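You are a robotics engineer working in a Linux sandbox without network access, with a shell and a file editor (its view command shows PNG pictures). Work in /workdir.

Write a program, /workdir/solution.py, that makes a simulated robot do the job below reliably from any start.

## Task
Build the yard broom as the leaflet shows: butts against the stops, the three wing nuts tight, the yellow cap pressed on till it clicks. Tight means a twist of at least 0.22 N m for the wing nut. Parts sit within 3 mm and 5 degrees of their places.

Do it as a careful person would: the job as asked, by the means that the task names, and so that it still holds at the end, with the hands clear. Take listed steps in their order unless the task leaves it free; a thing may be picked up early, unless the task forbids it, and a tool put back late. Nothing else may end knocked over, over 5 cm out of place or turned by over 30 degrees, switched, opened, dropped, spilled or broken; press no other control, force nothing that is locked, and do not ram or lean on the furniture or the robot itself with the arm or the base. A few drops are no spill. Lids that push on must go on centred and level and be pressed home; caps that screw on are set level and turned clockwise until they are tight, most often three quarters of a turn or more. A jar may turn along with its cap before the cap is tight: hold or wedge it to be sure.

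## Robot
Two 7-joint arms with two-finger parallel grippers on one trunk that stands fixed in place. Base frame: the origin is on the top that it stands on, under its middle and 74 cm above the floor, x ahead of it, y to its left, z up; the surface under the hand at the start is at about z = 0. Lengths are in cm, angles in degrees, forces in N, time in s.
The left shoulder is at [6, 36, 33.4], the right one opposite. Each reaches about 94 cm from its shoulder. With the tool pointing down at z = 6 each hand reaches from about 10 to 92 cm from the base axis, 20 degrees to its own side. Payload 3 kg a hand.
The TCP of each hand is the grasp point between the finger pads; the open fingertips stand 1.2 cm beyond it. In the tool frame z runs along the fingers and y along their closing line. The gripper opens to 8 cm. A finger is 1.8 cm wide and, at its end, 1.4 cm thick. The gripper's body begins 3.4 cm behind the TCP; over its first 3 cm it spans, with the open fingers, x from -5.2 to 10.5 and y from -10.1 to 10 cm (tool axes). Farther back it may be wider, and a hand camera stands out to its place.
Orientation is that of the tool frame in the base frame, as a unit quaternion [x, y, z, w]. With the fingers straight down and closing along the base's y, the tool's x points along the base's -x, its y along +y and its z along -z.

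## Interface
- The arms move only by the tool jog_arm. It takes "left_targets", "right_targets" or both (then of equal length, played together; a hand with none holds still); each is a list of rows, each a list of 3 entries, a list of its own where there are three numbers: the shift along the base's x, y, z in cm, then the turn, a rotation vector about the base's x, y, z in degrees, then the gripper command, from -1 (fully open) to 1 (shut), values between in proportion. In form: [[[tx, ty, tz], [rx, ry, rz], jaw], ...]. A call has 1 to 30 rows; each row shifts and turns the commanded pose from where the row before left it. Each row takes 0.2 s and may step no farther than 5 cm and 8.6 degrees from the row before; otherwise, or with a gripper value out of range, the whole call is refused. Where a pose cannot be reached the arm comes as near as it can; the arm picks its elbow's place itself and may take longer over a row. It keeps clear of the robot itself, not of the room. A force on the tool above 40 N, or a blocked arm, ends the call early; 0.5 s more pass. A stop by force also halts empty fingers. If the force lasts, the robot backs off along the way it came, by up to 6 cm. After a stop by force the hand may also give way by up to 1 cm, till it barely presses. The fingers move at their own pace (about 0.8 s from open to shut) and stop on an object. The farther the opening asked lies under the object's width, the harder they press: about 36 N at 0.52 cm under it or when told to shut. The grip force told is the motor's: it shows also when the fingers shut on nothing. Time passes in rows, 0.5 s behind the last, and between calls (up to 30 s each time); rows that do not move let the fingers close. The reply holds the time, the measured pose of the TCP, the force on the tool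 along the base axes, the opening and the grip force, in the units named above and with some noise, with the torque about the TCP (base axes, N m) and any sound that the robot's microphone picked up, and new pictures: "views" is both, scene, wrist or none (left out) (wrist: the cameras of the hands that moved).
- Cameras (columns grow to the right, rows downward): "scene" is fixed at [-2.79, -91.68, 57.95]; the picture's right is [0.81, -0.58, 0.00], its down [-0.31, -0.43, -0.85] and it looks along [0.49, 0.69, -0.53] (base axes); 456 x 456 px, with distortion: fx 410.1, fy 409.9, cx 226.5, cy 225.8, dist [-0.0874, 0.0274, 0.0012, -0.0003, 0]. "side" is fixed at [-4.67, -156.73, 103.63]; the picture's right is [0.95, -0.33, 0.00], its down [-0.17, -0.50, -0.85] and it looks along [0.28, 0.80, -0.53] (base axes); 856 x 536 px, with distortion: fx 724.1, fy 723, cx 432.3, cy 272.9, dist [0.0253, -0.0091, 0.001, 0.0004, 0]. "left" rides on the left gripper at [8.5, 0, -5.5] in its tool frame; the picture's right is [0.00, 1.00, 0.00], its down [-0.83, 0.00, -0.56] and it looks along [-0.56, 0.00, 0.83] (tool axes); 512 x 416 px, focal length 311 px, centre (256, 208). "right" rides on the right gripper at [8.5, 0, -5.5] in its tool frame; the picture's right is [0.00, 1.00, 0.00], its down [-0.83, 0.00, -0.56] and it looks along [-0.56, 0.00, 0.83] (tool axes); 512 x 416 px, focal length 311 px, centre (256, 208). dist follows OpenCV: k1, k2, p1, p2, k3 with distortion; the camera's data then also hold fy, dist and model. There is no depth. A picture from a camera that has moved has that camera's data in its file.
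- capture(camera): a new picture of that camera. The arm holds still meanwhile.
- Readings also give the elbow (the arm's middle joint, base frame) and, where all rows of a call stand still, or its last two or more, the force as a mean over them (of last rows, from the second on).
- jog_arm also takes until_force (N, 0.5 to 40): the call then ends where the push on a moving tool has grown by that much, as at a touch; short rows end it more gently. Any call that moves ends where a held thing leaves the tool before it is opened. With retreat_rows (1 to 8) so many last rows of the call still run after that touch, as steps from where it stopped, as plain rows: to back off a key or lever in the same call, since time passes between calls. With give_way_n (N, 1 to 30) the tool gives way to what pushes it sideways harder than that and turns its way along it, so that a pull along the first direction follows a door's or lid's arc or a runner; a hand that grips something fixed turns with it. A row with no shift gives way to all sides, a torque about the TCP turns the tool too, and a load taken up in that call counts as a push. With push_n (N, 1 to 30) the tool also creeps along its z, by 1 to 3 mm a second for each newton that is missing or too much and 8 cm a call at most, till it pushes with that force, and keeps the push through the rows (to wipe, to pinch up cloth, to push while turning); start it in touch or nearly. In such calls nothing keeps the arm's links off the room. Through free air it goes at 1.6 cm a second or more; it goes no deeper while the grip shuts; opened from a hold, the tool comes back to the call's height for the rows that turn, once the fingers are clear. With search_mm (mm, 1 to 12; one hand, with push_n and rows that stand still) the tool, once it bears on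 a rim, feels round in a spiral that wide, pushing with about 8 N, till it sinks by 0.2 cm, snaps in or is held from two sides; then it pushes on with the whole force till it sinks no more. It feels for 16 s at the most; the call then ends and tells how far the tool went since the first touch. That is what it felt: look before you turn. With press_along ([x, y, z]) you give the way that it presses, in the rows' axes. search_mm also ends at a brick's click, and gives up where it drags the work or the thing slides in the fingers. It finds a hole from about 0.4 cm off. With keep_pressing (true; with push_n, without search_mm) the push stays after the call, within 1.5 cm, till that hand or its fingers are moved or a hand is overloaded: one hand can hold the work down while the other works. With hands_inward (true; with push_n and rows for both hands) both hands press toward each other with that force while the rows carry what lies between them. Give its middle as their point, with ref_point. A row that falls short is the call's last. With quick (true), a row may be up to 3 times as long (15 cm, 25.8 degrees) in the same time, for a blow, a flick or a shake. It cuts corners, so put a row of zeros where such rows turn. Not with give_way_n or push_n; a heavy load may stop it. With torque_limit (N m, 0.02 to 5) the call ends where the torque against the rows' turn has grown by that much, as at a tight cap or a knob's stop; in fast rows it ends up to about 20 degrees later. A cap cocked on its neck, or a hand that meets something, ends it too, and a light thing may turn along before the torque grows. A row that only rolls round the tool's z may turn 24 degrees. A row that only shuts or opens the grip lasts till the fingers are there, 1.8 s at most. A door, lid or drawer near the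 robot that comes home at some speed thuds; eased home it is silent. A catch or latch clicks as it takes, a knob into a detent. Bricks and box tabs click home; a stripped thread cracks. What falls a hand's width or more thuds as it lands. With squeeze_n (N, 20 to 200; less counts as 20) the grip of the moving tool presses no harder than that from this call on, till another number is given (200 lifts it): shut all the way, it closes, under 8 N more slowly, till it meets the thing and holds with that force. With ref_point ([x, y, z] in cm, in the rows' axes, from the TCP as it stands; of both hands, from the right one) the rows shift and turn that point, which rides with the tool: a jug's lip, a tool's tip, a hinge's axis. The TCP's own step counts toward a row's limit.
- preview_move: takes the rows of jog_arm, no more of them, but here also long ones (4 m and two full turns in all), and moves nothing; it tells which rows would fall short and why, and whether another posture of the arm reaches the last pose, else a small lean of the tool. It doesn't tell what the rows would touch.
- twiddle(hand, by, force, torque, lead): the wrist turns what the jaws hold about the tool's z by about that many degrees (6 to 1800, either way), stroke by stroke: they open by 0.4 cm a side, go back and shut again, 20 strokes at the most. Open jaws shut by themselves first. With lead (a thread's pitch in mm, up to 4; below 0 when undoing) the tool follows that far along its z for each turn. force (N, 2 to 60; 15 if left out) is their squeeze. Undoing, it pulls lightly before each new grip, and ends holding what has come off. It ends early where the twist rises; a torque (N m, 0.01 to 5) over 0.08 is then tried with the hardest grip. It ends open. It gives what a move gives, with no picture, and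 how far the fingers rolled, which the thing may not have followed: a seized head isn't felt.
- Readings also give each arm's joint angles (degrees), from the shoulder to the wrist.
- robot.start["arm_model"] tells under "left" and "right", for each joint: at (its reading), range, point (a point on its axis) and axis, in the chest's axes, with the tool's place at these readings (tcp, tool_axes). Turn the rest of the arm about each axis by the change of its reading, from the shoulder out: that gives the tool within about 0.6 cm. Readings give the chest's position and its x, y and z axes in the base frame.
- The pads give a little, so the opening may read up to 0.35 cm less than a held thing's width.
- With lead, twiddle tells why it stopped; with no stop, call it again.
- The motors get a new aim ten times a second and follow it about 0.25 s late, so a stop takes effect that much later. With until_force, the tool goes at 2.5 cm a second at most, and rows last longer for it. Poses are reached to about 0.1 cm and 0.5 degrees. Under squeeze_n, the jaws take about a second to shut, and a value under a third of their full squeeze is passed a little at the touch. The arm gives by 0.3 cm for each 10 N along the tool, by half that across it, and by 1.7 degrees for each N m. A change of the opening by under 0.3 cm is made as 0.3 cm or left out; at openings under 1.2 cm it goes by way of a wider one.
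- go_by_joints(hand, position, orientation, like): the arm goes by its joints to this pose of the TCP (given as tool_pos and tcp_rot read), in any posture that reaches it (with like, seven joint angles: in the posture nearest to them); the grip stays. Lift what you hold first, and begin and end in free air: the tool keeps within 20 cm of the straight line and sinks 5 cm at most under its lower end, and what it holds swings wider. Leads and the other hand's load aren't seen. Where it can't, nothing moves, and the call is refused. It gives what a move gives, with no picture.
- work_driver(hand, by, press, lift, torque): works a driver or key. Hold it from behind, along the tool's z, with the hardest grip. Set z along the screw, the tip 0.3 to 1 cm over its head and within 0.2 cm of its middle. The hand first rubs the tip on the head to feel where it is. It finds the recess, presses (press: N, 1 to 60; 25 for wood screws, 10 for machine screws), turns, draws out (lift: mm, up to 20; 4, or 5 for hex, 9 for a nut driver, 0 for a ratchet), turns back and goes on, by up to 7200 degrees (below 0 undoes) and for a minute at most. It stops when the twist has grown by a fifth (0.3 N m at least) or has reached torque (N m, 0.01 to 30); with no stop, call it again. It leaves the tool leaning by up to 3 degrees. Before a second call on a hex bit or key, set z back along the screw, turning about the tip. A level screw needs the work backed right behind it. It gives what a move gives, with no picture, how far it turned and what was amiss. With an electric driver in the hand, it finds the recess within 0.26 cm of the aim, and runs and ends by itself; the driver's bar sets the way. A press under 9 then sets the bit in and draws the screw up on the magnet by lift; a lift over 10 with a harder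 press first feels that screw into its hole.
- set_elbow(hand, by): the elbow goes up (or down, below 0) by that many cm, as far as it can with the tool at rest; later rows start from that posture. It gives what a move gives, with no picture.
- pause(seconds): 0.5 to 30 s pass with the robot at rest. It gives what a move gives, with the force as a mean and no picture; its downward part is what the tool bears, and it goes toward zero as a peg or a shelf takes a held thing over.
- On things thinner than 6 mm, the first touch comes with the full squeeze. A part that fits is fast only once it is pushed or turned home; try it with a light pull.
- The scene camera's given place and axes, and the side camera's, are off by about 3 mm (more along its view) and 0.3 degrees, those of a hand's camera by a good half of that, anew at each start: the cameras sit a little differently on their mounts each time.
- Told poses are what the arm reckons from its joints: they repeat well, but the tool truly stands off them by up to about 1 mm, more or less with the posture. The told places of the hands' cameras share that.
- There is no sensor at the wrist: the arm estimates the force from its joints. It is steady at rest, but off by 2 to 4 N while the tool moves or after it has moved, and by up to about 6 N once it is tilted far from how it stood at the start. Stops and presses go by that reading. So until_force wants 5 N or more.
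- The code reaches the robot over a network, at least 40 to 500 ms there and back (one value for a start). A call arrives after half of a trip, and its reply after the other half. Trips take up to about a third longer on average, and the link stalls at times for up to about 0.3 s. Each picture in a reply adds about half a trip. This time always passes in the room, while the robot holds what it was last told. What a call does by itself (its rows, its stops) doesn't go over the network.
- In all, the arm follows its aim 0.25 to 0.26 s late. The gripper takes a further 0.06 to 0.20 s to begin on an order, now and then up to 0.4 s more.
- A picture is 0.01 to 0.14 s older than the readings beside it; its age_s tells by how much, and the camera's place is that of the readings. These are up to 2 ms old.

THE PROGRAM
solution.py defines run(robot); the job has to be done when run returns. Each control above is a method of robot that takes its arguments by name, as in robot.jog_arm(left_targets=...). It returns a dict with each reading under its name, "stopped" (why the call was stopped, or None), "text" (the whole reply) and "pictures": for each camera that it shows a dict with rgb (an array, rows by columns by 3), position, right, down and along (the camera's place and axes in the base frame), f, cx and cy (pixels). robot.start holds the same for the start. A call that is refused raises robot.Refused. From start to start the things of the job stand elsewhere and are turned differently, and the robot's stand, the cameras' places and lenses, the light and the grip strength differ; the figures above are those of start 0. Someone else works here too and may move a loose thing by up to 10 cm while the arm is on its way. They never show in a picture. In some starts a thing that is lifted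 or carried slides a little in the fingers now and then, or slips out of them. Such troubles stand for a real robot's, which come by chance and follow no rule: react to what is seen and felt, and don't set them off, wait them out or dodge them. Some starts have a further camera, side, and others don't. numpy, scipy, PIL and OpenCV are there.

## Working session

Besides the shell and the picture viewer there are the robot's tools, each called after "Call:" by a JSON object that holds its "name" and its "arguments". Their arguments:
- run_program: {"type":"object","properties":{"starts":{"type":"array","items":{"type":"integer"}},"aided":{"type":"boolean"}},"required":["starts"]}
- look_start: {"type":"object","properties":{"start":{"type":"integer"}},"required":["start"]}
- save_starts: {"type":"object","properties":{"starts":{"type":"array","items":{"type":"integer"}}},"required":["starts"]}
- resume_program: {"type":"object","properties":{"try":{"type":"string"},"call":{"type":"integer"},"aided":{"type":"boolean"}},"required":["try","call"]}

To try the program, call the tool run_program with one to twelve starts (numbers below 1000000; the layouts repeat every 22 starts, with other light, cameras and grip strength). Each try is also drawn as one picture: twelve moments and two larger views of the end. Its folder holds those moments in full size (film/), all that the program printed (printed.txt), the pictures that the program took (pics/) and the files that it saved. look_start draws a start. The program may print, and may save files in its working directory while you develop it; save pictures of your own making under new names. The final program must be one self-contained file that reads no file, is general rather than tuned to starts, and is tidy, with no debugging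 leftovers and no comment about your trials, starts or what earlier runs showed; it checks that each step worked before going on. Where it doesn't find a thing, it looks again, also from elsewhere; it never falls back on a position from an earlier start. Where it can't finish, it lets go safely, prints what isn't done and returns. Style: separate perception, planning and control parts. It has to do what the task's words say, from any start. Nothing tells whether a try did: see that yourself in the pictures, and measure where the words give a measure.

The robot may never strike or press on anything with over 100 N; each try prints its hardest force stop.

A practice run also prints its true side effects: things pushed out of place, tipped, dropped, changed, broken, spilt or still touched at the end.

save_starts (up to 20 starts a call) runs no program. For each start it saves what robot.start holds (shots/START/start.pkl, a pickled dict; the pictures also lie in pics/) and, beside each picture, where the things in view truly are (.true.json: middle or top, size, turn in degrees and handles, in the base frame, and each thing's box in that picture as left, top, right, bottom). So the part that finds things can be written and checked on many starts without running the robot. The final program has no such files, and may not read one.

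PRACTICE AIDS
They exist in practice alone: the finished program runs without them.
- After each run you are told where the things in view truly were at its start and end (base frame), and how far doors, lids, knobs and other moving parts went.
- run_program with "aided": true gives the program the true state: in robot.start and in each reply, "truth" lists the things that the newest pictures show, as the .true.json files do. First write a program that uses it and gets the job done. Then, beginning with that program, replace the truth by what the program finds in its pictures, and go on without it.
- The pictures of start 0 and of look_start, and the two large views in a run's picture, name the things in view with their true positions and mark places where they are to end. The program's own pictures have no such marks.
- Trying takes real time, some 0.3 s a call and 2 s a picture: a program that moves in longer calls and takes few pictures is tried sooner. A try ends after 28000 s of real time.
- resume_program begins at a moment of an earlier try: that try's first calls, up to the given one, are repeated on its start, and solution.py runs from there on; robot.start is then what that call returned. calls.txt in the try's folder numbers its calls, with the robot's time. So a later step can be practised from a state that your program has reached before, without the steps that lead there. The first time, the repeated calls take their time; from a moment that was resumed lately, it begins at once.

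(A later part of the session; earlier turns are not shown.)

```bash
cd /workdir && sed -n 381,720p src/p40*.py
```

```text
    def furnish(self, tray, leaflet, wall, tips):
        """Note the fixtures. The table beyond the bundles' tips is left to the other work."""
        self.parts = []
        self.fixtures[4:] = [Thing(TRAY, tray), Thing(LEAFLET, leaflet @ Pose(R=turn(-LEAFLET_LEAN * EY))),
                             Thing(WALL, Pose.flat(0, wall, 0, 90)), Thing(OTHER_WORK, Pose((tips - 3.5) * EY))]

    def all(self, kind):
        return [thing for thing in self.parts + self.fixtures if thing.kind is kind]

    def loose(self, kind):
        return [thing for thing in self.all(kind) if not thing.seat]

    def fitted(self, kind):
        return [thing for thing in self.all(kind) if thing.seat]

    def one(self, kind):
        return self.all(kind)[0]

    def free_seats(self, kind):
        return [seat for seat in kind.seats
                if all(np.linalg.norm((seat.p - thing.seat.p)[:2]) > 1.0 for thing in self.fitted(kind))]

    def pusher(self):
        """The arm on the handle's side of the broom."""
        return self.arms[int(self.site.R[1, 0] < 0)]

    def obstacles(self, *but, also=()):
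        return Obstacles([thing for thing in [*self.parts, *self.fixtures, *also] if thing not in but])

    def rooms(self, kind):
        """The rooms that the broom comes to fill before a thing of this kind is fitted.

        Till the shell is in place, bundles may lie where the fan will be.
        """
        last = 0 if kind is BUNDLE and self.loose(SHELL) else [step[0] for step in STEPS].index(kind)
        return [Thing(room, self.site) for room in {room.name: room for _, _, room in STEPS[:last + 1]}.values()]

    def set_site(self, pose):
        """The shell is to lie here, or lies here with all that is fitted to it."""
        self.site = pose
        for thing in self.parts:
            if thing.seat:
                thing.pose = pose @ thing.seat

    def floor(self, spot):
        """The height of what a small thing at this spot would lie on."""
        tops = [0.0]
        for thing, outline, top in ((self.one(TRAY), rectangle(*TRAY_HALF), TRAY_TOP), (self.one(COVER), OUTLINE, COVER_THICK)):
            if cv2.pointPolygonTest(np.float32(outline), tuple(thing.pose.inv()(spot)[:2]), False) > 0:
                tops.append(thing.pose.p[2] + top)
        return max(tops)

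    def vacant(self, points):
        """Which of these points lie on no known thing but the tray."""
        leaflet = self.one(LEAFLET)
        local = leaflet.pose.inv()(points * (1, 1, 0))
        known = Obstacles([t for t in self.parts + self.fixtures if not t.lost and t.kind not in (TRAY, LEAFLET)])
        return (known.clearances(points) > 0.7) & ((local[:, 0] < -0.5) | (np.abs(local[:, 1]) > LEAFLET_HALF + 2))

    def is_new(self, kind, pose):
        """Whether a thing at this pose is none of those of its kind whose places are known."""
        return all(other.lost or np.linalg.norm(other.middle - pose(middle_of(kind))) > 1.5 for other in self.all(kind))

    def in_the_way(self, body, margin):
        return Obstacles([thing for thing in self.parts if not thing.seat]).near(body, margin)

    def site_costs(self, poses):
        """Per pose of the shell: how strained the arms are there, and how much must go by way of the table."""
        axes, origins = np.array([pose.R for pose in poses]), np.array([pose.p for pose in poses])

        def comfort(point):
            return np.array([arm.comfort(axes @ point + origins) for arm in self.arms])

        knob, fan = KNOB_X * EX, [slot(number)(15 * EX) for number in (0, 7)]
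        errands = [(self.one(BAR).middle, knob, 3.0), (self.one(COVER).pose(knob), knob, 1.5),
                   (self.one(HANDLE).pose(11 * EX), 12 * EX, 0.5)]
        errands += [(bundle.pose(15 * EX), np.mean(fan, axis=0), 0.7) for bundle in self.all(BUNDLE)]
        errands += [(washer.middle, stud, 0.7) for washer in self.all(WASHER) for stud in STUDS]
        costs = sum(cost * np.all(np.minimum(comfort(place), [[arm.comfort(source)] for arm in self.arms]) < 0.5, axis=0)
                    for source, place, cost in errands)
        alone = np.min([comfort(place).max(0) for place in (*fan, *STUDS, 12 * EX)], axis=0)
        together = np.minimum(comfort(knob)[::-1], np.min([comfort(x * EX) for x in (27, 34, 41)], axis=0) + 1.0)
        together = np.where(axes[:, 1, 0] > 0, *together)
        return costs - 2 * np.minimum(alone, 3) - np.minimum(together, 3) + 50 * (np.minimum(alone, together) < 0)

    def likely_sites(self, count):
        """Poses for the shell, well apart, that leave room for the broom; each with its cost, best first."""
        yaws = [side * 90 + lean for side in (1, -1) for lean in range(-16, 17, 4)]
        poses = [Pose.flat(x, y, 0, yaw) for x, y, yaw in itertools.product(range(26, 50), range(-30, 70), yaws)]
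        costs = self.site_costs(poses) + [abs(wrap(pose.yaw - 90, 180)) / 20 for pose in poses]
        fixed, shell = Obstacles(self.fixtures), self.one(SHELL)
        loose = Obstacles([thing for thing in self.parts if thing is not shell])
        head, hands = balls(HEAD_ROOM.solids, 2.5), balls(HAND_ROOM.solids, 2.5)
        rest = balls(FAN_ROOM.solids + LANE_ROOM.solids + TAIL_ROOM.solids, 2.5)
        found = []
        for number in np.argsort(costs):
            cost, pose = costs[number], poses[number]
            if found and cost > found[0][0] + 14 or cost > 40:
                break
            if not any(fixed.near(moved(pose, body), 1.0) for body in (head, rest, hands)):
                cost += sum(2.0 if thing.kind is BUNDLE else 1.0 for thing in loose.near(moved(pose, head), 1.0))
                found.append((cost + 0.3 * len(loose.near(moved(pose, rest), 0.5)), pose))
        sites = []
        for cost, pose in sorted(found, key=lambda site: site[0]):
            if all(np.linalg.norm(pose(STUDS) - other(STUDS), axis=1).max() > 4.0 for _, other in sites):
                sites.append((cost, pose))
        return sites[:count]

    def rehearse(self, site):
        """Play the whole job through in thought; tell how much has to go by way of the table."""
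        shop, cost = copy.copy(self), 0.0
        shop.parts, shop.site = [copy.copy(thing) for thing in self.parts], site
        for _ in range(MOST_MOVES):
            way = shop.next_move()
            if way is None:
                return cost
            way.thing.seat = way.seat
            way.thing.pose = way.target if way.seat else way.thing.kind.rest(way.target)
            cost += 0 if way.seat else {WASHER.name: 8.0, BAR.name: 5.0}.get(way.thing.kind.name, 0.6)
            log('   ', way.thing.kind.name, way.arm.side, 'IN' if way.seat else way.thing.middle[:2])
        raise Trouble("the plan leads nowhere")

    def choose_site(self):
        """The best of the first few likely sites at which the whole job can be done."""
        workable = []
        for cost, site in self.likely_sites(12):
            try:
                workable.append((cost + self.rehearse(site), site))
                log('site', fp(site), round(cost, 1), round(workable[-1][0], 1))
            except Trouble as trouble:
                log('site', fp(site), round(cost, 1), trouble)
                continue
            if len(workable) == 3:
                break
        if not workable:
            raise Trouble("there is no room to build the broom")
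        self.site = min(workable, key=lambda choice: choice[0])[1]

    def parking_stance(self, arm):
        """High up and drawn in, turned away from the other arm as far as the wall lets it."""
        walls = Obstacles(self.all(WALL))
        for yaw in np.sign(arm.shoulder[1]) * np.arange(50, -31, -10):
            stance = np.r_[arm.shoulder[:2] + 32 * level(yaw)[:2], 42, yaw, 0, 0]
            if not walls.near(moved(stance_pose(stance), gripper_balls(8.0)), 6.0):
                break
        return stance

    def allows(self, arm, tool, opening, obstacles, peek=0.0):
        """Whether the arm can come down to this tool pose from above."""
        if tool.R[2, 2] > -0.3:
            return False
        stance, hand = arm.stance(tool), gripper_balls(round(opening, 1))
        body, above = moved(tool, hand), [backed(stance, HOVER), backed(stance, HOVER, peek)]
        return (lowest(body) > -0.05 and arm.ease([stance, raised(stance, LIFT), *above]) > 0
                and not obstacles.near(body, 0.1, shy=True) and not obstacles.meet_arm(arm, stance)
                and not any(obstacles.near(moved(stance_pose(up), hand), 0.9, shy=True) for up in above))

    def picks(self, thing, pose, exact=False, without=(), also=()):
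        """The arms and grasps by which a thing at this pose can be taken, were some things gone or others there."""
        obstacles = self.obstacles(thing, *without, also=also)
        grasps = [grasp._replace(peek=grasp.peek * exact) for grasp in thing.kind.grasps(pose) if grasp.exact or not exact]
        return [(arm, grasp) for grasp in grasps for arm in self.arms
                if self.allows(arm, pose @ grasp.tool, grasp.opening, obstacles, grasp.peek)]

    def effort(self, way):
        """What a transfer costs: a poor grasp, much turning, a strained arm."""
        start, goal = (way.arm.stance(end @ way.grasp.tool) for end in (way.thing.pose, way.target))
        return way.grasp.cost + abs(goal[3] - start[3]) / 60 - min(way.arm.ease([start, goal]), 6.0)

    def fittings(self, thing, picks, seats):
        """The transfers by which these picks go on into these seats."""
        fixed = Obstacles(self.fixtures)
        arms = [self.pusher()] if thing.kind is GRIP or thing.kind is CAP else self.arms
        return (Transfer(thing, arm, grasp, self.site @ seat, seat) for arm, grasp in picks if arm in arms
                for seat in seats if self.allows(arm, self.site @ seat @ grasp.tool, grasp.opening, fixed))

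    def fitters(self, thing, seats):
        """The arms that can put a thing in one of these seats."""
        grasps = [grasp for grasp in thing.kind.grasps(self.site @ seats[0]) if grasp.exact]
        return [arm for arm in self.arms if any(self.fittings(thing, [(arm, grasp) for grasp in grasps], seats))]

    def deliveries(self, thing, seats):
        """The ways to bring a thing to one of these seats, best first."""
        return sorted(self.fittings(thing, self.picks(thing, thing.pose, exact=True), seats), key=self.effort)

    def parkings(self, thing, picks, takers):
        """Ways to set a thing down clear of all else and of the broom, best within reach of one of the takers."""
        others = self.obstacles(thing)
        low, high = TABLE.astype(int)
        grid = np.stack(np.meshgrid(*map(np.arange, low, high), indexing="ij"), -1).reshape(-1, 2)
        room = np.minimum(others.clearances(grid) - 1.6, Obstacles(self.rooms(thing.kind)).clearances(grid) - 2.0)
        room = np.minimum(room, grid[:, 0] - 12.0)
        spots = grid[(room > 0) & np.all(grid % 2 == 0, axis=1)]
        room, spots = room.reshape(high - low), np.column_stack([spots, np.zeros(len(spots))])
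        reach = np.max([arm.comfort(spots) for arm in takers], axis=0)
        base = np.linalg.norm(spots - thing.middle, axis=1) / 10 - np.minimum(reach, 0) * 2 - np.minimum(reach, 6) / 3
        body, choices = balls(thing.kind.solids, 2.5), []
        for number, (arm, grasp) in enumerate(picks[:12]):
            for spin in range(-180, 180, 15):
                tool = tool_pose((0, 0, 0), arm.stance(thing.pose @ grasp.tool)[3] + spin, grasp.put)
                target = tool @ grasp.tool.inv()
                height = 0.08 - min(lowest(moved(target, body)), -lowest_corner(grasp.put))
                target = target.shifted(height * EZ - target(middle_of(thing.kind)) * (1, 1, 0))
                tool, footprint = target @ grasp.tool, moved(target, body)
                cells = np.clip(np.int32(np.round(spots[:, None, :2] + footprint[:, :2])) - low, 0, high - low - 1)
                need = footprint[:, 3] + 6.0 * (footprint[:, 2] > 6)
                spare = np.min(room[cells[..., 0], cells[..., 1]] - need, axis=1)
                free = np.flatnonzero(spare > 0)
                if len(free):
                    stances = arm.stance(tool) + np.column_stack([spots[free], np.zeros((len(free), 3))])
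                    ease = np.minimum(arm.eases(stances), arm.eases(raised(stances, LIFT)))
                    costs = (base[free] + grasp.cost + number / 4 + abs(spin) / 60
                             - np.minimum(ease, 4) / 2 - np.minimum(spare[free], 1.5))
                    choices += [(cost, arm, grasp, target, spot)
                                for cost, spot in zip(costs[ease > 0], spots[free][ease > 0])]
        for _, arm, grasp, target, spot in sorted(choices, key=lambda choice: choice[0])[:2000]:
            if self.allows(arm, target.shifted(spot) @ grasp.tool, grasp.opening, others):
                yield Transfer(thing, arm, grasp, target.shifted(spot))

    def side_step(self, thing, seats=None):
        """A move of a thing to where it can be fitted from, or at least nearer to that; None if there is none.

        Without seats it must go in any case, and any place will do from which it can be taken again.
        """
        wanted, rooms = seats or self.free_seats(thing.kind), self.rooms(thing.kind)
        takers = self.fitters(thing, wanted) or self.arms
        picks = sorted(self.picks(thing, thing.pose), key=lambda pick: self.effort(Transfer(thing, *pick, thing.pose)))

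        def merit(pose):
            if any(self.fittings(thing, self.picks(thing, pose, exact=True, also=rooms), wanted)):
                return 3
            arms = [arm for arm, grasp in self.picks(thing, pose, also=rooms) if grasp.cost < LAST_RESORT]
            return bool(arms) + any(arm in takers for arm in arms)

        best = (merit(thing.pose) if seats else 0, None)
        for way in itertools.islice(self.parkings(thing, picks, takers) if picks else (), 60):
            best = max(best, (merit(thing.kind.rest(way.target)), way), key=lambda choice: choice[0])
            if best[0] == 3 or best[1] and way.grasp.cost >= LAST_RESORT:
                break
        return best[1]

    def make_way(self, things, seats=None):
        """A side step of one of these things or, failing that, of a thing that keeps the hands from one."""
        blockers = (other for thing in things for other in self.parts if other is not thing and not other.seat
                    and len(self.picks(thing, thing.pose, without=[other])) > len(self.picks(thing, thing.pose)))
        for way in itertools.chain((self.side_step(thing, seats) for thing in things), map(self.side_step, blockers)):
            if way:
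                return way
        raise Trouble(f"the {things[0].kind.name} cannot be moved")

    def next_bundle(self):
        """A move toward filling the groove that has least in its way, best with a bundle that is in the way."""
        body = balls(BUNDLE.solids)
        blocked = {seat: self.in_the_way(moved(self.site @ seat, body), 2.0) for seat in self.free_seats(BUNDLE)}
        seat = min(blocked, key=lambda s: len(blocked[s]) - 0.9 * any(thing.kind is BUNDLE for thing in blocked[s]))
        bundles = sorted([thing for thing in blocked[seat] if thing.kind is BUNDLE] or self.loose(BUNDLE),
                         key=lambda bundle: -sum(bundle in things for things in blocked.values()))
        if any(thing is not bundles[0] for thing in blocked[seat]):
            return self.make_way([t for t in blocked[seat] if t.kind is not BUNDLE] or bundles[::-1])
        ways = (way for bundle in bundles for way in self.deliveries(bundle, [seat]))
        return next(ways, None) or self.make_way(bundles, [seat])

    def next_part(self, kind, room):
        """A move toward filling the seat of this kind that the fewest loose parts can get to."""
        blockers = [t for t in self.in_the_way(moved(self.site, balls(room.solids)), 1.0) if t.kind is not kind]
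        if kind is SHELL and not blockers:
            blockers = [t for t in self.in_the_way(moved(self.site, balls(room.solids)), 10.0) if t.kind is not kind
                        and self.picks(t, t.pose) and not self.picks(t, t.pose, also=[Thing(room, self.site)])]
        if blockers:
            return self.make_way(blockers)
        groups = [list(seats) for _, seats in itertools.groupby(self.free_seats(kind), lambda seat: tuple(seat.p))]
        seats, ways = min(((seats, [way for thing in self.loose(kind) for way in self.deliveries(thing, seats)])
                           for seats in groups), key=lambda choice: len({way.thing for way in choice[1]}))
        if not ways:
            return self.make_way(self.loose(kind), seats)
        return min(ways, key=self.effort)

    def next_move(self):
        """The transfer that the job calls for next. A standing grip is laid down early, lest it be knocked over."""
        grip = self.one(GRIP)
        if is_upright(grip.pose, 0) and any(grasp.cost < LAST_RESORT for _, grasp in self.picks(grip, grip.pose)):
            way = self.side_step(grip)
            if way and way.grasp.cost < LAST_RESORT:
                return way
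        for kind, _, room in STEPS:
            if self.loose(kind):
                return self.next_bundle() if kind is BUNDLE else self.next_part(kind, room)
        return None

    def routes(self, arm, start, goal, opening, load, obstacles):
        """Ways from one stance to another, clear of the obstacles: up, across, by a hub if need be, down."""
        hand = gripper_balls(round(opening, 1))

        def clear(stances, margin):
            stances = np.vstack([stances[:1]] + [between(a, b, 2.5, 6.0) for a, b in zip(stances, stances[1:])])
            if arm.ease(stances[1:]) < min(0.0, arm.ease(start) - 1.0) or obstacles.meet_arm(arm, stances[1:]):
                return False
            axes = stance_axes(stances)
            for body, shy in ((load, False), (hand, True)):
                if body is not None:
                    points = (body[:, :3] @ axes.transpose(0, 2, 1) + stances[:, None, :3]).reshape(-1, 3)
                    swept = np.column_stack([points, np.tile(body[:, 3], len(stances))])
                    if lowest(swept) < min(margin, 0.5) or obstacles.near(swept, margin, shy):
                        return False
            return True

        first, last = (end * (1, 1, 1, 1, 0, 0) for end in (start, goal))
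        crossings = [[start, goal], [start, first, last, goal]]
        for x, y in itertools.product(range(30, 62, 6), range(-48, 84, 8)):
            turns = [np.array([x, y, 0, yaw, 0, 0]) for yaw in (start[3], (start[3] + goal[3]) / 2, goal[3])]
            crossings += [[start, turns[1], goal], [start, *turns[::2], goal], [start, first, *turns[::2], last, goal]]
        choices = [(rise + 3 * len(way) + np.linalg.norm(np.diff(np.array(way)[:, :2], axis=0), axis=1).sum(), rise, way)
                   for way in crossings for rise in (0, 3, 7, 12, 20, 30)]
        for _, rise, way in sorted(choices, key=lambda choice: choice[0])[:400]:
            way = np.array(way)
            way[:, 2] = np.maximum(way[:, 2], min(start[2], goal[2]) + rise)
            if clear(way, 0.8):
                yield [*way, goal]

    def lookouts(self):
        """Spots from over which the whole of the work's part of the table can be seen."""
        first, last = self.one(OTHER_WORK).pose.p[1] + 12, self.all(WALL)[-1].pose.p[1] - 18
        return np.array(list(itertools.product((30, 54), np.linspace(first, last, 5))))

    def viewpoints(self, arm, eye, near):
        """Stances that put the hand camera at this place, looking down; those like a given stance first."""
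        tools = [tool_pose(eye, near[3] + yaw, -20) @ Pose(-CAMERA_MOUNT.p) for yaw in range(0, 360, 20)]
        stances = [arm.stance(tool) for tool in tools if self.allows(arm, tool, 8.0, self.obstacles())]
        return sorted(stances, key=lambda s: abs(s[3] - near[3]) / 30 - min(arm.ease(s), 4.0))
```

```bash
cd /workdir && cat src/p50*.py src/p60*.py
```

```text
# ======================================================================================
# Control
# ======================================================================================

class Hand:
    """One arm with its gripper and its camera. It keeps the last readings and knows its load."""

    def __init__(self, robot, arm):
        self.robot, self.arm, self.side = robot, arm, arm.side
        self.camera = Camera()
        self.bias = np.zeros(3)
        self.opening = 8.0
        self.load = self.held = self.seen = self.grasp = self.source = None
        self.read(robot.start)

    def read(self, reply):
        mine = {key[len(self.side) + 1:]: value for key, value in reply.items() if key.startswith(self.side)}
        self.tool = Pose(mine["tool_pos"] + self.bias, Rotation.from_quat(mine["tcp_rot"]).as_matrix())
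        self.width, self.force, self.moment = mine["width"], np.array(mine["wrist_force"]), np.array(mine["moment"])
        self.stopped, self.reply = reply["stopped"], reply
        if self.load:
            self.load.pose = self.tool @ self.held

    @property
    def stance(self):
        return self.arm.stance(self.tool)

    def rows(self, stances, step=4.5, angle=8.0):
        """The rows that lead from where the tool is through these stances."""
        path = [self.stance]
        for stance in stances:
            path.extend(between(path[-1], stance, step, angle))
        poses = [stance_pose(stance) for stance in path]
        return [self.row(b.p - a.p, turn_vector(b.R @ a.R.T)) for a, b in zip(poses, poses[1:])]

    def row(self, shift=(0, 0, 0), spin=(0, 0, 0)):
        return [[float(x) for x in shift], [float(x) for x in spin], float(np.clip(1 - self.opening / 4, -1, 1))]

    def jog(self, rows, **options):
        self.read(self.robot.jog_arm(**{self.side + "_targets": rows}, **options))

    def reaches(self, stances):
        """Ask the robot whether the arm gets through these stances."""
        reply = self.robot.preview_move(**{self.side + "_targets": self.rows(stances, 40.0, 40.0)[:30]})
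        return not reply.get(self.side + " hand would fall short")

    def move(self, *stances, step=4.5):
        """Go through free air."""
        rows = self.rows(stances, step)
        for first in range(0, len(rows), 30):
            aim = self.tool.p + np.sum([row[0] for row in rows[first:first + 30]], axis=0)
            self.jog(rows[first:first + 30])
            if self.stopped or np.linalg.norm(aim - self.tool.p) > 1.0:
                raise Trouble(f"the {self.side} arm was held up: {self.stopped or 'out of reach'}")

    def settle(self, stance, within=0.12, points=((0, 0, 0),)):
        """Bring these points of the tool right over their places at a stance.

        The joints stick in small steps, so the tool is lifted a little and comes down anew till it is there.
        """
        goal = stance_pose(stance)
        for attempt in range(16):
            if np.linalg.norm((goal(points) - self.tool(points)) * (1, 1, 0.3), axis=1).max() < within + 0.003 * attempt:
                return
            self.jog([self.row(goal.p - self.tool.p + 0.8 * EZ, turn_vector(goal.R @ self.tool.R.T)), self.row()]
                     + [self.row(-drop * EZ) for drop in (0.4, 0.25, 0.15)])

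    def feel(self, shift, force=6.0, step=0.3):
        """Shift the tool slowly; tell whether something was met on the way."""
        count = int(np.clip(np.ceil(np.linalg.norm(shift) / step), 1, 30))
        self.jog([self.row(shift / count)] * count, until_force=force)
        return bool(self.stopped)

    def sink(self, height, force=6.0, step=0.3):
        return self.feel((height - self.tool.p[2]) * EZ, force, step)

    def open(self, opening):
        self.opening, self.load = opening, None
        self.jog([self.row()])

    def shut(self):
        self.opening = 0.0
        self.jog([self.row()])

    def hold(self, thing, held):
        self.load, self.held = thing, held
        thing.pose = self.tool @ held

    def placing(self, pose):
        """The stance that puts the load at this pose."""
        return self.arm.stance(pose @ self.held.inv())

    def grips(self, width):
        return -0.55 < self.width - width < 0.35

    def withdraw(self):
        """Straight up from among the things, then back along the tool."""
        up = raised(self.stance, LIFT)
        self.move(up, backed(up, HOVER - LIFT), step=2.5)

    def picture(self):
        self.jog([self.row()], views="wrist")
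        return self.reply["pictures"][self.side]

    def look(self):
        """Take a picture, and from now on count the tool's place as that picture does."""
        view = View(self.picture(), self.camera, self.width)
        self.bias += view.tool.p - self.tool.p
        self.read(self.reply)
        return view


class Handler:
    """Finds, takes, carries and sets down things with both hands, and checks each of these."""

    def __init__(self, robot):
        start = robot.start
        arms = [Arm(side, start["arm_model"][side], start["chest position"]) for side in ("left", "right")]
        self.robot, self.hands, self.shop = robot, [Hand(robot, arm) for arm in arms], Workshop(arms)

    def hand(self, arm):
        return self.hands[self.shop.arms.index(arm)]

    def other(self, hand):
        return self.hands[1 - self.hands.index(hand)]

    def travel(self, hand, goal, then=()):
        """Bring a hand to a stance by a clear route, from which it can also go on through those of then."""
        load = moved(hand.held, balls(hand.load.kind.solids)) if hand.load else None
        things = [thing for thing in self.shop.parts + self.shop.fixtures if thing is not hand.load]
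        obstacles = Obstacles(things + [Thing(IDLE_HAND, self.other(hand).tool)])
        for route in itertools.islice(self.shop.routes(hand.arm, hand.stance, goal, hand.opening, load, obstacles), 8):
            if hand.reaches([*route, *then]):
                hand.move(*route, step=3.5 if hand.load else 4.8)
                return
        raise NoWay(f"the {hand.side} hand has no clear way")

    def park(self, hand):
        stance = self.shop.parking_stance(hand.arm)
        if np.linalg.norm(hand.tool.p - stance[:3]) > 2.0:
            self.travel(hand, stance)

    def bring(self, hand, goal, then=()):
        self.park(self.other(hand))
        self.travel(hand, goal, then)

    def survey(self, tour):
        """Pictures of the table from high up, as near these places as the arms get, with the cameras calibrated."""
        pictures = {hand: [] for hand in self.hands}
        for side, x, y, pitch, roll in tour:
            hand = self.hands[side]
            hand.jog(hand.rows([np.array([x, y, 36, 0, pitch, roll], float)]))
            if pitch < -20:
                pictures[hand].append(hand.picture())
        for hand in self.hands:
            calibrate(hand.camera, pictures[hand], hand.width)
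        return [View(picture, hand.camera, hand.width) for hand in self.hands for picture in pictures[hand]]

    def look_down(self, point, height, hand=None):
        """A view from straight over a point, by this hand or else by the one that gets there more easily."""
        eye = np.r_[point[:2], height]
        for hand in [hand] if hand else sorted(self.hands, key=lambda h: abs(np.linalg.norm(eye - h.arm.shoulder) - 48)):
            hand.opening = 8.0
            for stance in self.shop.viewpoints(hand.arm, eye, hand.stance)[:3]:
                try:
                    self.bring(hand, stance)
                    return hand.look()
                except NoWay:
                    continue
        raise NoWay("no hand can look there")

    def look_closely(self, spot):
        """A view of a spot from as near as a hand can get; None where none can."""
        for height, shift in itertools.product((17, 22, 28), ((0, 0), (-5, 0), (5, 0), (-9, 0))):
            try:
                return self.look_down(spot[:2] + shift, height)
            except NoWay:
                continue

    def sightings(self, kind, views, examined):
        """The poses at which these views show things of a kind that are not yet accounted for.

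        Washers and nuts show only as specks from afar, so each new speck gets a close look.
        """
        if kind is not WASHER and kind is not NUT:
            yield from (pose for pose in kind.find(views) if self.shop.is_new(kind, pose))
            return
        for spot in find_specks(views, self.shop.vacant):
            if all(np.linalg.norm(spot - other) > 2.0 for other in examined):
                examined.append(spot)
                view = self.look_closely(spot)
                fit = view and kind.find(spot, self.shop.floor(spot), [view])
                log('speck', spot, fit and (fp(fit.pose), round(fit.share, 2), fit.seen))
                if fit and fit.share > 0.68 and self.shop.is_new(kind, fit.pose):
                    yield fit.pose

    def search(self, kind, near):
        """Look for a thing: over a place, round about that, and then all over the table."""
        about = [near[:2] + 12 * level(yaw)[:2] for yaw in (90, 270, 0, 180)]
        views, examined = [], []
        for point in [near, *about, *sorted(self.shop.lookouts(), key=lambda spot: np.linalg.norm(spot - near[:2]))]:
            try:
                views.append(self.look_down(point, 36))
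            except NoWay:
                continue
            for pose in self.sightings(kind, views[-3:], examined):
                log('found', kind.name, fp(pose))
                return pose
        raise Trouble(f"a {kind.name} is not to be found")

    def find_again(self, thing):
        thing.lost, thing.seat = True, None
        pose = self.search(thing.kind, thing.middle)
        if thing.kind is GRIP and pose.R[:, 0] @ thing.pose.R[:, 0] < 0 and not is_upright(pose, 0):
            pose = half_turned(pose, GRIP_LENGTH)
        thing.pose, thing.lost = pose, False

    def refit(self, thing, view, slack=ON_TABLE):
        """Correct a thing's pose from a close view; tell whether it is still there."""
        pose, reaches, least = thing.pose, (14, 9, 6, 4, 3, 2, 1.5), 0.45
        if thing.kind is WASHER or thing.kind is NUT:
            pose, = search_pose(thing.kind.shape, [pose], [view], level_shifts(0.8, 0.05))
            reaches, least = FINE, 0.5
        fit = fit_pose(thing.kind.shape, pose, [view], slack, reaches, Pose(pose(middle_of(thing.kind))))
        log('refit', thing.kind.name, fp(thing.pose), '->', fp(fit.pose), round(fit.share, 2), fit.seen)
        if fit.share > least:
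            thing.pose = fit.pose
        return fit.share > least

    def confirm(self, thing, view):
        if not self.refit(thing, view):
            thing.lost = True
            raise Trouble(f"the {thing.kind.name} is not where it was")

    def reach_for(self, hand, thing, grasp):
        """Look at a thing from close by, bring the fingers round it and shut them."""
        hand.opening = grasp.opening
        goal = hand.arm.stance(thing.pose @ grasp.tool)
        self.bring(hand, backed(goal, HOVER, grasp.peek), [backed(goal, HOVER), goal])
        self.confirm(thing, hand.look())
        goal = hand.arm.stance(thing.pose @ grasp.tool)
        along = stance_axes(goal)[:, 2]
        hand.move(backed(goal, HOVER), backed(goal, LIFT))
        hand.settle(backed(goal, LIFT), 0.06 if thing.kind is WASHER or thing.kind is NUT else 0.12)
        if hand.feel(along * (goal[2] - hand.tool.p[2]) / along[2], 8.0, 0.5) and hand.tool.p[2] > goal[2] + 0.3:
            thing.lost = not thing.seat
            raise Trouble(f"the fingers met something over the {thing.kind.name}")
        hand.shut()
        log('width', hand.width, 'expected', grasp.width)
        if not hand.grips(grasp.width):
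            thing.lost = not thing.seat
            raise Trouble(f"the fingers missed the {thing.kind.name}")

    def take(self, way):
        thing, hand, grasp = way.thing, self.hand(way.arm), way.grasp
        self.reach_for(hand, thing, grasp)
        off = (hand.tool.inv() @ thing.pose @ grasp.tool).p
        hand.hold(thing, grasp.tool.inv().shifted(off * (1, 0, 1)))
        hand.grasp, hand.source = grasp, hand.tool
        hand.seen = self.see_load(hand) if thing.kind is BUNDLE and grasp.peek else hand.held
        hand.withdraw()
        return hand

    def see_load(self, hand):
        """How the load sits in the fingers, by the hand's camera."""
        kind = hand.load.kind
        slack = (0.5, 0.05, 0.15, {HANDLE.name: 8, COVER.name: 2}.get(kind.name, 0.3), 1.0 if kind is BUNDLE else 3.0, 0.5)
        fit = fit_pose(kind.shape, hand.load.pose, [hand.look()], slack, (20, 14, 9, 6, 4, 3, 2, 1.5), hand.tool)
        held = hand.tool.inv() @ fit.pose
        change = held @ hand.held.inv()
        log('in hand', kind.name, change.p, turn_vector(change.R), round(fit.share, 2), fit.seen)
        if fit.share < 0.3 or not hand.grips(hand.grasp.width):
            raise Trouble(f"the {kind.name} is not in the fingers as it was taken")
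        return held

    def check_load(self, hand):
        """Allow for what the load has slid in the fingers; tell by how much it has turned."""
        seen = self.see_load(hand)
        change, hand.seen = seen @ hand.seen.inv(), seen
        hand.hold(hand.load, change @ hand.held)
        return np.linalg.norm(turn_vector(change.R))

    def set_down(self, hand, tool):
        """Let the load go with the tool at this pose, and see where it came to rest."""
        thing, goal = hand.load, hand.arm.stance(tool)
        self.bring(hand, backed(raised(goal, LIFT), HOVER - LIFT), [goal])
        hand.move(raised(goal, LIFT), raised(goal, 1.5), step=2.5)
        hand.sink(goal[2])
        hand.open(hand.grasp.opening)
        if lowest(thing.body) < 0.6:
            thing.pose = thing.kind.rest(thing.pose)
        hand.move(backed(hand.stance, LIFT), backed(hand.stance, HOVER), step=2.5)
        if not self.refit(thing, hand.look()):
            self.find_again(thing)

    def transfer(self, way):
        log('transfer', way.thing.kind.name, way.arm.side, way.arm.stance(way.thing.pose @ way.grasp.tool), way.arm.stance(way.target @ way.grasp.tool), fp(way.target))
        self.set_down(self.take(way), way.target @ way.grasp.tool)

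    def free_hands(self):
        """Put back what the hands hold, and draw them off."""
        for hand in self.hands:
            hand.jog([hand.row()])
            if hand.load and not hand.grips(hand.grasp.width):
                hand.load.lost, hand.load = True, None
            if not hand.load and hand.opening < hand.width + 0.3:
                hand.open(min(hand.width + 1.2, 8.0))
            if hand.tool.p[2] < 12:
                hand.withdraw()
        for hand in self.hands:
            if hand.load:
                self.set_down(hand, hand.source)

    def recover(self):
        self.free_hands()
        for thing in self.shop.parts:
            if thing.lost:
                self.find_again(thing)

    def persist(self, step, done, tries=5):
        """Repeat a step till its work is done, setting things right after each trouble."""
        troubles = []
        while not done() or troubles and troubles[-1]:
            try:
                if troubles and troubles[-1]:
                    self.recover()
                    troubles.append(None)
                else:
                    step()
            except (Trouble, self.robot.Refused) as trouble:
                log('TROUBLE', trouble); traceback.print_exc(file=_log)
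                troubles.append(trouble)
                if sum(map(bool, troubles)) >= tries:
                    raise Trouble(str(trouble))
```

```bash
cd /workdir && cat src/p70*.py; cat dev/hooks.py dev/full.py dev/stock.py dev/tl.py dev/show.py tmp/p2.py
```

```text
# ======================================================================================
# The job
# ======================================================================================

class Job(Handler):
    """The steps of the leaflet."""

    def take_stock(self):
        """Find the fixtures and all the parts."""
        shop, views = self.shop, []
        left, right = (hand.tool.p[1] for hand in self.hands)
        for shift in (0, -5, 4):
            views += self.survey(survey_tour(left, right, shift))
            trays, leaflets, bundles = find_trays(views), find_leaflets(views), find_bundles(views)
            if trays and leaflets and len(bundles) > 4:
                break
        else:
            raise Trouble("the work place is not to be recognised")
        shop.furnish(trays[0], leaflets[0], find_wall(views, trays[0].p[1] + 35),
                     np.median([pose(BUNDLE_LENGTH * EX)[1] for pose in bundles]))
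        shop.parts += [Thing(WASHER, trays[0] @ Pose(rest)) for rest in WASHERS_ON_TRAY]
        for kind, count, _ in sorted(STEPS, key=lambda step: step[0] is NUT):
            for pose in itertools.islice(self.sightings(kind, views, []) if kind is not WASHER else (), count):
                shop.parts.append(Thing(kind, pose))
        for kind, count, _ in STEPS:
            while len(shop.all(kind)) < count:
                shop.parts.append(Thing(kind, self.search(kind, trays[0].p)))
        for t in shop.parts + shop.fixtures: log('stock', t.kind.name, fp(t.pose))

    def lay_grip_down(self):
        """Standing, the grip is easily knocked over."""
        self.transfer(self.shop.side_step(self.shop.one(GRIP)))

    def place_shell(self):
        shell = self.shop.one(SHELL)
        self.clear(HEAD_ROOM, 1.5, shell)
        self.transfer(self.prepare(shell))
        off = self.shop.site.inv() @ shell.pose
        if np.linalg.norm(off.p) > 1.0 or abs(off.yaw) > 3.0:
            raise Trouble("the shell is not where the broom is to be built")
        shell.seat = Pose()
        self.shop.set_site(shell.pose)

    def sight_shell(self, view):
        shell = self.shop.one(SHELL)
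        self.confirm(shell, view)
        self.shop.set_site(shell.pose)

    def butt_gaps(self, hand):
        """How far each bundle in the shell is from its stop. One that is out of its groove counts as loose again."""
        view, gaps = self.look_down(self.shop.site(-2.5 * EX), 22, hand), []
        self.sight_shell(view)
        for bundle in self.shop.fitted(BUNDLE):
            fit = fit_pose(bundle_shape, bundle.pose, [view], (0.5, 0.3, 0.05, 0, 0.2, 1), (9, 6, 4, 3, 2, 1.5))
            off = bundle.pose.inv() @ fit.pose
            log('SEAT', np.round(bundle.seat.p[1], 1), fp(off), round(fit.share, 2))
            gaps.append(off.p[0])
            if fit.share < 0.3 or abs(off.p[1]) > 0.4 or off.p[0] < -0.3:
                bundle.lost = True
        if any(bundle.lost for bundle in self.shop.all(BUNDLE)):
            raise Trouble("a bundle does not lie in its groove")
        return gaps

    def lay_bundle(self):
        """Drop a bundle into its groove, a little short of the stop; the fingers stay above its neighbours."""
        shop = self.shop
        seat, bundles, blockers = shop.next_bundle()
        if blockers:
            return self.transfer(shop.side_step(blockers[0]))
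        bundle = next((b for b in bundles if shop.deliveries(b, b.pose, [seat])), bundles[0])
        hand = self.take(self.prepare(bundle, [seat]))
        release = shop.site @ seat @ Pose((0.5, 0, 0.95), turn(-3 * EY))
        self.bring(hand, raised(hand.placing(release), 5))
        self.check_load(hand)
        hand.move(raised(hand.placing(release), 1.5))
        hand.settle(raised(hand.placing(release), 1.5))
        hand.sink(hand.placing(release)[2], step=0.5)
        self.leave(hand, seat, hand.width + 0.9)
        self.butt_gaps(hand)

    def leave(self, hand, seat, opening):
        """Let the load go in its seat."""
        hand.load.seat, hand.load.pose = seat, self.shop.site @ seat
        hand.open(opening)
        hand.withdraw()

    def close_gaps(self):
        """Slide the shell under the bundles till all the butts are against the stops."""
        shell = self.shop.one(SHELL)
        arm, grasp = min(self.shop.picks(shell, shell.pose, without=self.shop.fitted(BUNDLE)), key=lambda p: p[1].cost)
        hand = self.hand(arm)
        for _ in range(3):
            gap = max(self.butt_gaps(hand))
            if gap < 0.15:
                self.done.add("gaps")
                return
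            self.reach_for(hand, shell, grasp)
            start = hand.tool.p
            hand.feel(-(gap + 0.3) * shell.pose.R[:, 0], 15, 0.2)
            hand.open(grasp.opening)
            self.shop.set_site(shell.pose.shifted((hand.tool.p - start) * (1, 1, 0)))
            hand.withdraw()
        raise Trouble("the butts do not come up to the stops")

    def thread(self, thing, studs):
        """Put the bar, the handle or the cover on these studs."""
        shop, way = self.shop, self.prepare(thing)
        hand, seat = self.hand(way.arm), shop.site.inv() @ way.target
        rise = STUD_TOP - lowest(moved(seat, balls(thing.kind.solids)))
        holes = seat.inv()(studs + (STUD_TOP - rise) * EZ)
        hand.opening = 8.0
        self.bring(hand, raised(way.arm.stance(way.target @ way.grasp.tool), rise + 4))
        self.sight_shell(hand.look())
        self.take(way)

        def over(height):
            return hand.placing((shop.site @ seat).shifted(height * EZ))

        self.bring(hand, over(rise + 2.0))
        self.check_load(hand)
        for _ in range(4):
            hand.move(over(rise + 0.5))
            self.check_load(hand)
            hand.settle(over(rise + 0.35), 0.045, hand.held(holes))
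            if not hand.sink(over(rise - 1.0)[2], step=0.15) and self.check_load(hand) < 1.5:
                break
            hand.move(raised(hand.stance, 2.0))
        else:
            raise Trouble(f"the {thing.kind.name} does not go on its studs")
        hand.sink(over(0)[2], step=0.2)
        log('seated', (shop.site.inv() @ thing.pose).p)
        self.leave(hand, seat, hand.width + 1.0)
        if not self.refit(thing, hand.look(), (0.3, 0.3, 0.3, 1, 1, 1)):
            log('NOT SEEN')
        log('off', fp((shop.site @ seat).inv() @ thing.pose))
        shop.set_site(shop.site)

    def fit_handle(self):
        self.clear(LANE_ROOM, 1.0, self.shop.one(HANDLE))
        self.thread(self.shop.one(HANDLE), STUDS[2:])

    def steps(self):
        """Per step: its name, what does a piece of it, and what tells that it is done."""
        shop = self.shop

        def fitted(kind):
            return lambda: not shop.loose(kind)

        return [("finding the parts", self.take_stock, lambda: shop.site),
                ("laying the grip down", self.lay_grip_down, lambda: not is_upright(shop.one(GRIP).pose, 0)),
                ("placing the shell", self.place_shell, fitted(SHELL)),
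                ("laying the bundles", self.lay_bundle, fitted(BUNDLE)),
                ("bringing the butts to the stops", self.close_gaps, lambda: "gaps" in self.done),
                ("fitting the clamp bar", lambda: self.thread(shop.one(BAR), STUDS[:2]), fitted(BAR)),
                ("fitting the handle", self.fit_handle, fitted(HANDLE)),
                ("fitting the cover", lambda: self.thread(shop.one(COVER), STUDS), fitted(COVER))]


# ---------------- dev hooks (not in the final program) ----------------
import sys, pickle, time, os, traceback
np.set_printoptions(precision=2, suppress=True, linewidth=220)
_log = open('log.txt', 'w', buffering=1)
_out = sys.stdout
def log(*a): print(*a, file=_log)
def fp(p): return f'({p.p[0]:.2f},{p.p[1]:.2f},{p.p[2]:.2f} y{p.yaw:.1f} t{np.degrees(np.arcsin(np.clip(p.R[2,0],-1,1))):.1f},{np.degrees(np.arcsin(np.clip(p.R[2,1],-1,1))):.1f})'
def swivel(r, h):
    sh = np.array([6, 36 if h == 'left' else -36, 33.4]); z = Rotation.from_quat(r[h + '_tcp_rot']).as_matrix()[:, 2]
    hub = np.array(r[h + '_tool_pos']) - 20.7 * z - sh
    return float(np.cross(EZ, unit(hub * (1, 1, 0))) @ (np.array(r[h + '_elbow']) - sh))
class Spy:
    def __init__(s, robot, n0=0): s.r = robot; s.n = n0; s.start = robot.start; s.Refused = robot.Refused
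    def __getattr__(s, name):
        f = getattr(s.r, name)
        def call(**kw):
            r = f(**kw); s.n += 1; s.last = r
            hs = [h for h in ('left', 'right') if h + '_targets' in kw or kw.get('hand') == h]
            opts = {k: v for k, v in kw.items() if not k.endswith('_targets')}
            if name == 'preview_move':
                short = [r.get(h + ' hand would fall short') for h in hs]
                if any(short): log(f'  #{s.n} preview', hs, str(short)[:160])
                return r
            t = ''
            for h in hs:
                q = Rotation.from_matrix(Rotation.from_quat(r[h + '_tcp_rot']).as_matrix() * (-1, 1, -1)).as_euler('ZYX', degrees=True) * (1, -1, 1)
                t += f" {h[0].upper()}{len(kw.get(h + '_targets', []))} {np.array(r[h + '_tool_pos'])} {np.round(q, 1)} F{np.array(r[h + '_wrist_force'])} Mz{r[h + '_moment'][2]} w{r[h + '_width']} e{swivel(r, h):.0f}"
            extra = {k: v for k, v in r.items() if not k.startswith(('left', 'right', 'chest')) and k not in ('text', 'clock', 'pictures', 'stopped', 'truth')}
            log(f"  #{s.n} {r['clock']:.1f}{'' if name == 'jog_arm' else ' ' + name}{t}", opts or '', r['stopped'] or '', extra or '')
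            return r
        return call
_views = []
_look = Hand.look
def _spy_look(self):
    v = _look(self); v.n = self.robot.n
    P = dict(self.reply['pictures'][self.side]); P['rgb'] = np.asarray(P['rgb'], np.uint8)
    P.update(hand=self.side, width=self.width, offset=(self.camera.offset.p, self.camera.offset.R), gains=self.camera.gains, truth=self.reply.get('truth'))
    if SAVE_VIEWS: pickle.dump(P, open(f'v{v.n:04d}.pkl', 'wb'))
    return v
SAVE_VIEWS = True
Hand.look = _spy_look
KINDS = {k.name: k for k in list(globals().values()) if isinstance(k, Kind)}
class _P(pickle.Pickler):
    def persistent_id(s, o):
        if isinstance(o, Kind): return ('kind', o.name)
        if isinstance(o, Spy): return ('robot',)
        if isinstance(o, type) and o.__name__ in globals() and globals()[o.__name__] is o and o.__module__ == Pose.__module__: return ('class', o.__name__)
def save_state(job, name):
    rep = {h: h.reply for h in job.hands}
    for h in job.hands: h.reply = None
    _P(open(f'ck_{name}.pkl', 'wb')).dump(job)
    for h in job.hands: h.reply = rep[h]
    log(f'== checkpoint {name} at call {job.hands[0].robot.n}')
    open('ck.txt', 'a').write(f'{name} {job.hands[0].robot.n}\n')
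def load_state(robot, run, name):
    n = [int(l.split()[1]) for l in open(f'/workdir/runs/{run}/ck.txt') if l.split()[0] == name][-1]
    spy = Spy(robot, n)
    class U(pickle.Unpickler):
        def persistent_load(s, pid): return KINDS[pid[1]] if pid[0] == 'kind' else spy if pid[0] == 'robot' else globals()[pid[1]]
    job = U(open(f'/workdir/runs/{run}/ck_{name}.pkl', 'rb')).load()
    for h in job.hands: h.read(robot.start)
    return job
_survey = Handler.survey
def _spy_survey(self, tour):
    pics = []; _pic = Hand.picture
    def pic(h):
        P = _pic(h); Q = dict(P); Q['rgb'] = np.asarray(Q['rgb'], np.uint8); Q.update(hand=h.side, width=h.width); pics.append(Q); return P
    Hand.picture = pic
    try: return _survey(self, tour)
    finally:
        Hand.picture = _pic
        k0 = len([f for f in os.listdir('.') if f.startswith('sv')])
        for k, Q in enumerate(pics): pickle.dump(Q, open(f'sv{k0 + k}.pkl', 'wb'))
Handler.survey = _spy_survey
def dump_shop(w, name='shop.pkl'):
    pickle.dump(([(t.kind.name, t.pose.p, t.pose.R) for t in w.parts], [(t.kind.name, t.pose.p, t.pose.R) for t in w.fixtures]), open(name, 'wb'))
def run_steps(job, first=0, last=99):
    for k, (name, step, done) in enumerate(job.steps()):
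        if k < first or k > last: continue
        t = time.process_time(); log('=== STEP', k, name)
        try: job.persist(step, done)
        except Exception:
            traceback.print_exc(file=_log); print('FAILED', name, traceback.format_exc()[-300:]); save_state(job, 'fail'); return False
        log('cpu', round(time.process_time() - t, 1)); save_state(job, f's{k}')
    return True
def run(robot):
    job = Job(Spy(robot)); job.done = set()
    run_steps(job)
def run(robot):
    job = Job(Spy(robot))
    try: job.take_stock(); print('ok')
    except Exception: traceback.print_exc(file=_log); print('FAILED', traceback.format_exc()[-200:])
    dump_shop(job.shop)
import sys; sys.path.insert(0,'/workdir/dev')
from prog import *
import prog, pickle, glob, time
from vis import L, mont
np.set_printoptions(precision=3,suppress=True,linewidth=200)
def draw(view,items,sc=1,box=None,gain=1.0):
    im=np.clip(view.rgb*gain,0,255).astype(np.uint8)
    im[view.clear==0]//=2
    if sc!=1: im=cv2.resize(im,None,fx=sc,fy=sc,interpolation=cv2.INTER_CUBIC)
    for k,(shape,pose) in enumerate(items):
        pts=gather(shape(pose.inv()(view.eye.p)))[0]
        for u,v in view.project(pose(pts)):
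            if abs(u)<3000 and abs(v)<3000:
                if sc>1: cv2.circle(im,(int((u+.5)*sc),int((v+.5)*sc)),1,[(255,0,0),(0,255,0),(255,0,255)][k%3],-1)
                elif 0<=u<511 and 0<=v<415: im[int(v+.5),int(u+.5)]=[(255,0,0),(0,255,0),(255,0,255)][k%3]
    if box is not None:
        b=[max(int(x*sc),0) for x in box]; im=im[b[1]:b[3],b[0]:b[2]]
    return im
def around(view,p,r): 
    u,v=view.project(p); u=np.clip(u,r,512-r); v=np.clip(v,r,416-r); return (u-r,v-r,u+r,v+r)
def survey_views(run):
    Ps=[L(run,f'sv{k}') for k in range(8)]; cams={h:Camera() for h in('left','right')}
    for h in cams: calibrate(cams[h],[P for P in Ps if P['hand']==h],8.0)
    return [View(P,cams[P['hand']],8.0) for P in Ps]
RUNS=[f'005_start{s}' for s in (1,2,3,6,7,10,12,16)]
f=lambda p:f'({p.p[0]:.2f},{p.p[1]:.2f},{p.p[2]:.2f} y{p.yaw:.1f} t{np.degrees(np.arcsin(p.R[2,0])):.1f},{np.degrees(np.arcsin(np.clip(p.R[2,1],-1,1))):.1f})'
_c={}
def closeup(name,run='004_start0'):
    P=L(run,name); h=P['hand']
    if (run,h) not in _c:
        c=Camera(); calibrate(c,[pickle.load(open(f'/workdir/shots/{run.split("start")[1]}/start.pkl','rb'))['pictures'][h]],8.0); _c[run,h]=c
    return View(P,_c[run,h],P['width'])
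def V(run,n):
    run=glob.glob(f'/workdir/runs/{run}*')[0]; P=pickle.load(open(f'{run}/v{n:04d}.pkl','rb'))
    c=Camera(); c.offset=Pose(*P['offset']); c.gains=P['gains']; v=View(P,c,P['width']); v.truth=P.get('truth'); return v
def raw(v,gain=1.0): return np.clip(v.rgb*gain,0,255).astype(np.uint8)
import sys; sys.path.insert(0,'/workdir/dev')
from tl import *
ims=[]
for n in sys.argv[2:]:
    im=raw(V(sys.argv[1],int(n))).copy(); cv2.putText(im,n,(5,20),0,0.7,(255,255,0),2); ims.append(im)
mont(ims,min(len(ims),3 if len(ims)!=4 else 2))
import sys; sys.path.insert(0,'/workdir/dev'); sys.path.insert(0,'/workdir/tmp')
from tl import *
from p import shop
buf=[]
def log(*a):
    if a[0]=='   ': buf.append(a[1][:4]+a[2][0].upper()+('' if isinstance(a[3],str) else '>%.0f,%.0f'%tuple(a[3])))
    else: print('  ',*a,'|',' '.join(buf)[:VERB],flush=True); buf.clear()
prog.log=log; prog.fp=lambda p:f'({p.p[0]:.0f},{p.p[1]:.0f},{p.yaw:.0f})'
VERB=330
NUTS={'1':[(1,)],}
def plan(run):
    w,S=shop(run); w.one(OTHER_WORK).pose=Pose((np.median([b.pose(35*EX)[1] for b in w.all(BUNDLE)])-3.5)*EY)
    rng=np.random.default_rng(int(run.split('start')[1]))
    for s in S[:3]:
        fl=w.floor(s); w.parts.append(Thing(NUT,Pose.flat(*s[:2],fl,0) if fl>0.5 else lying_nut((*s[:2],fl+0.7),rng.uniform(0,360))))
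    t=time.time(); print(run,'tray',f(w.one(TRAY).pose))
    try: w.choose_site()
    except Trouble as e: print(e); return
    print('  ->',f(w.site),round(time.time()-t,1),flush=True)
if __name__=='__main__':
    for run in (RUNS if len(sys.argv)<2 else [f'005_start{a}' for a in sys.argv[1:]]): plan(run)
```

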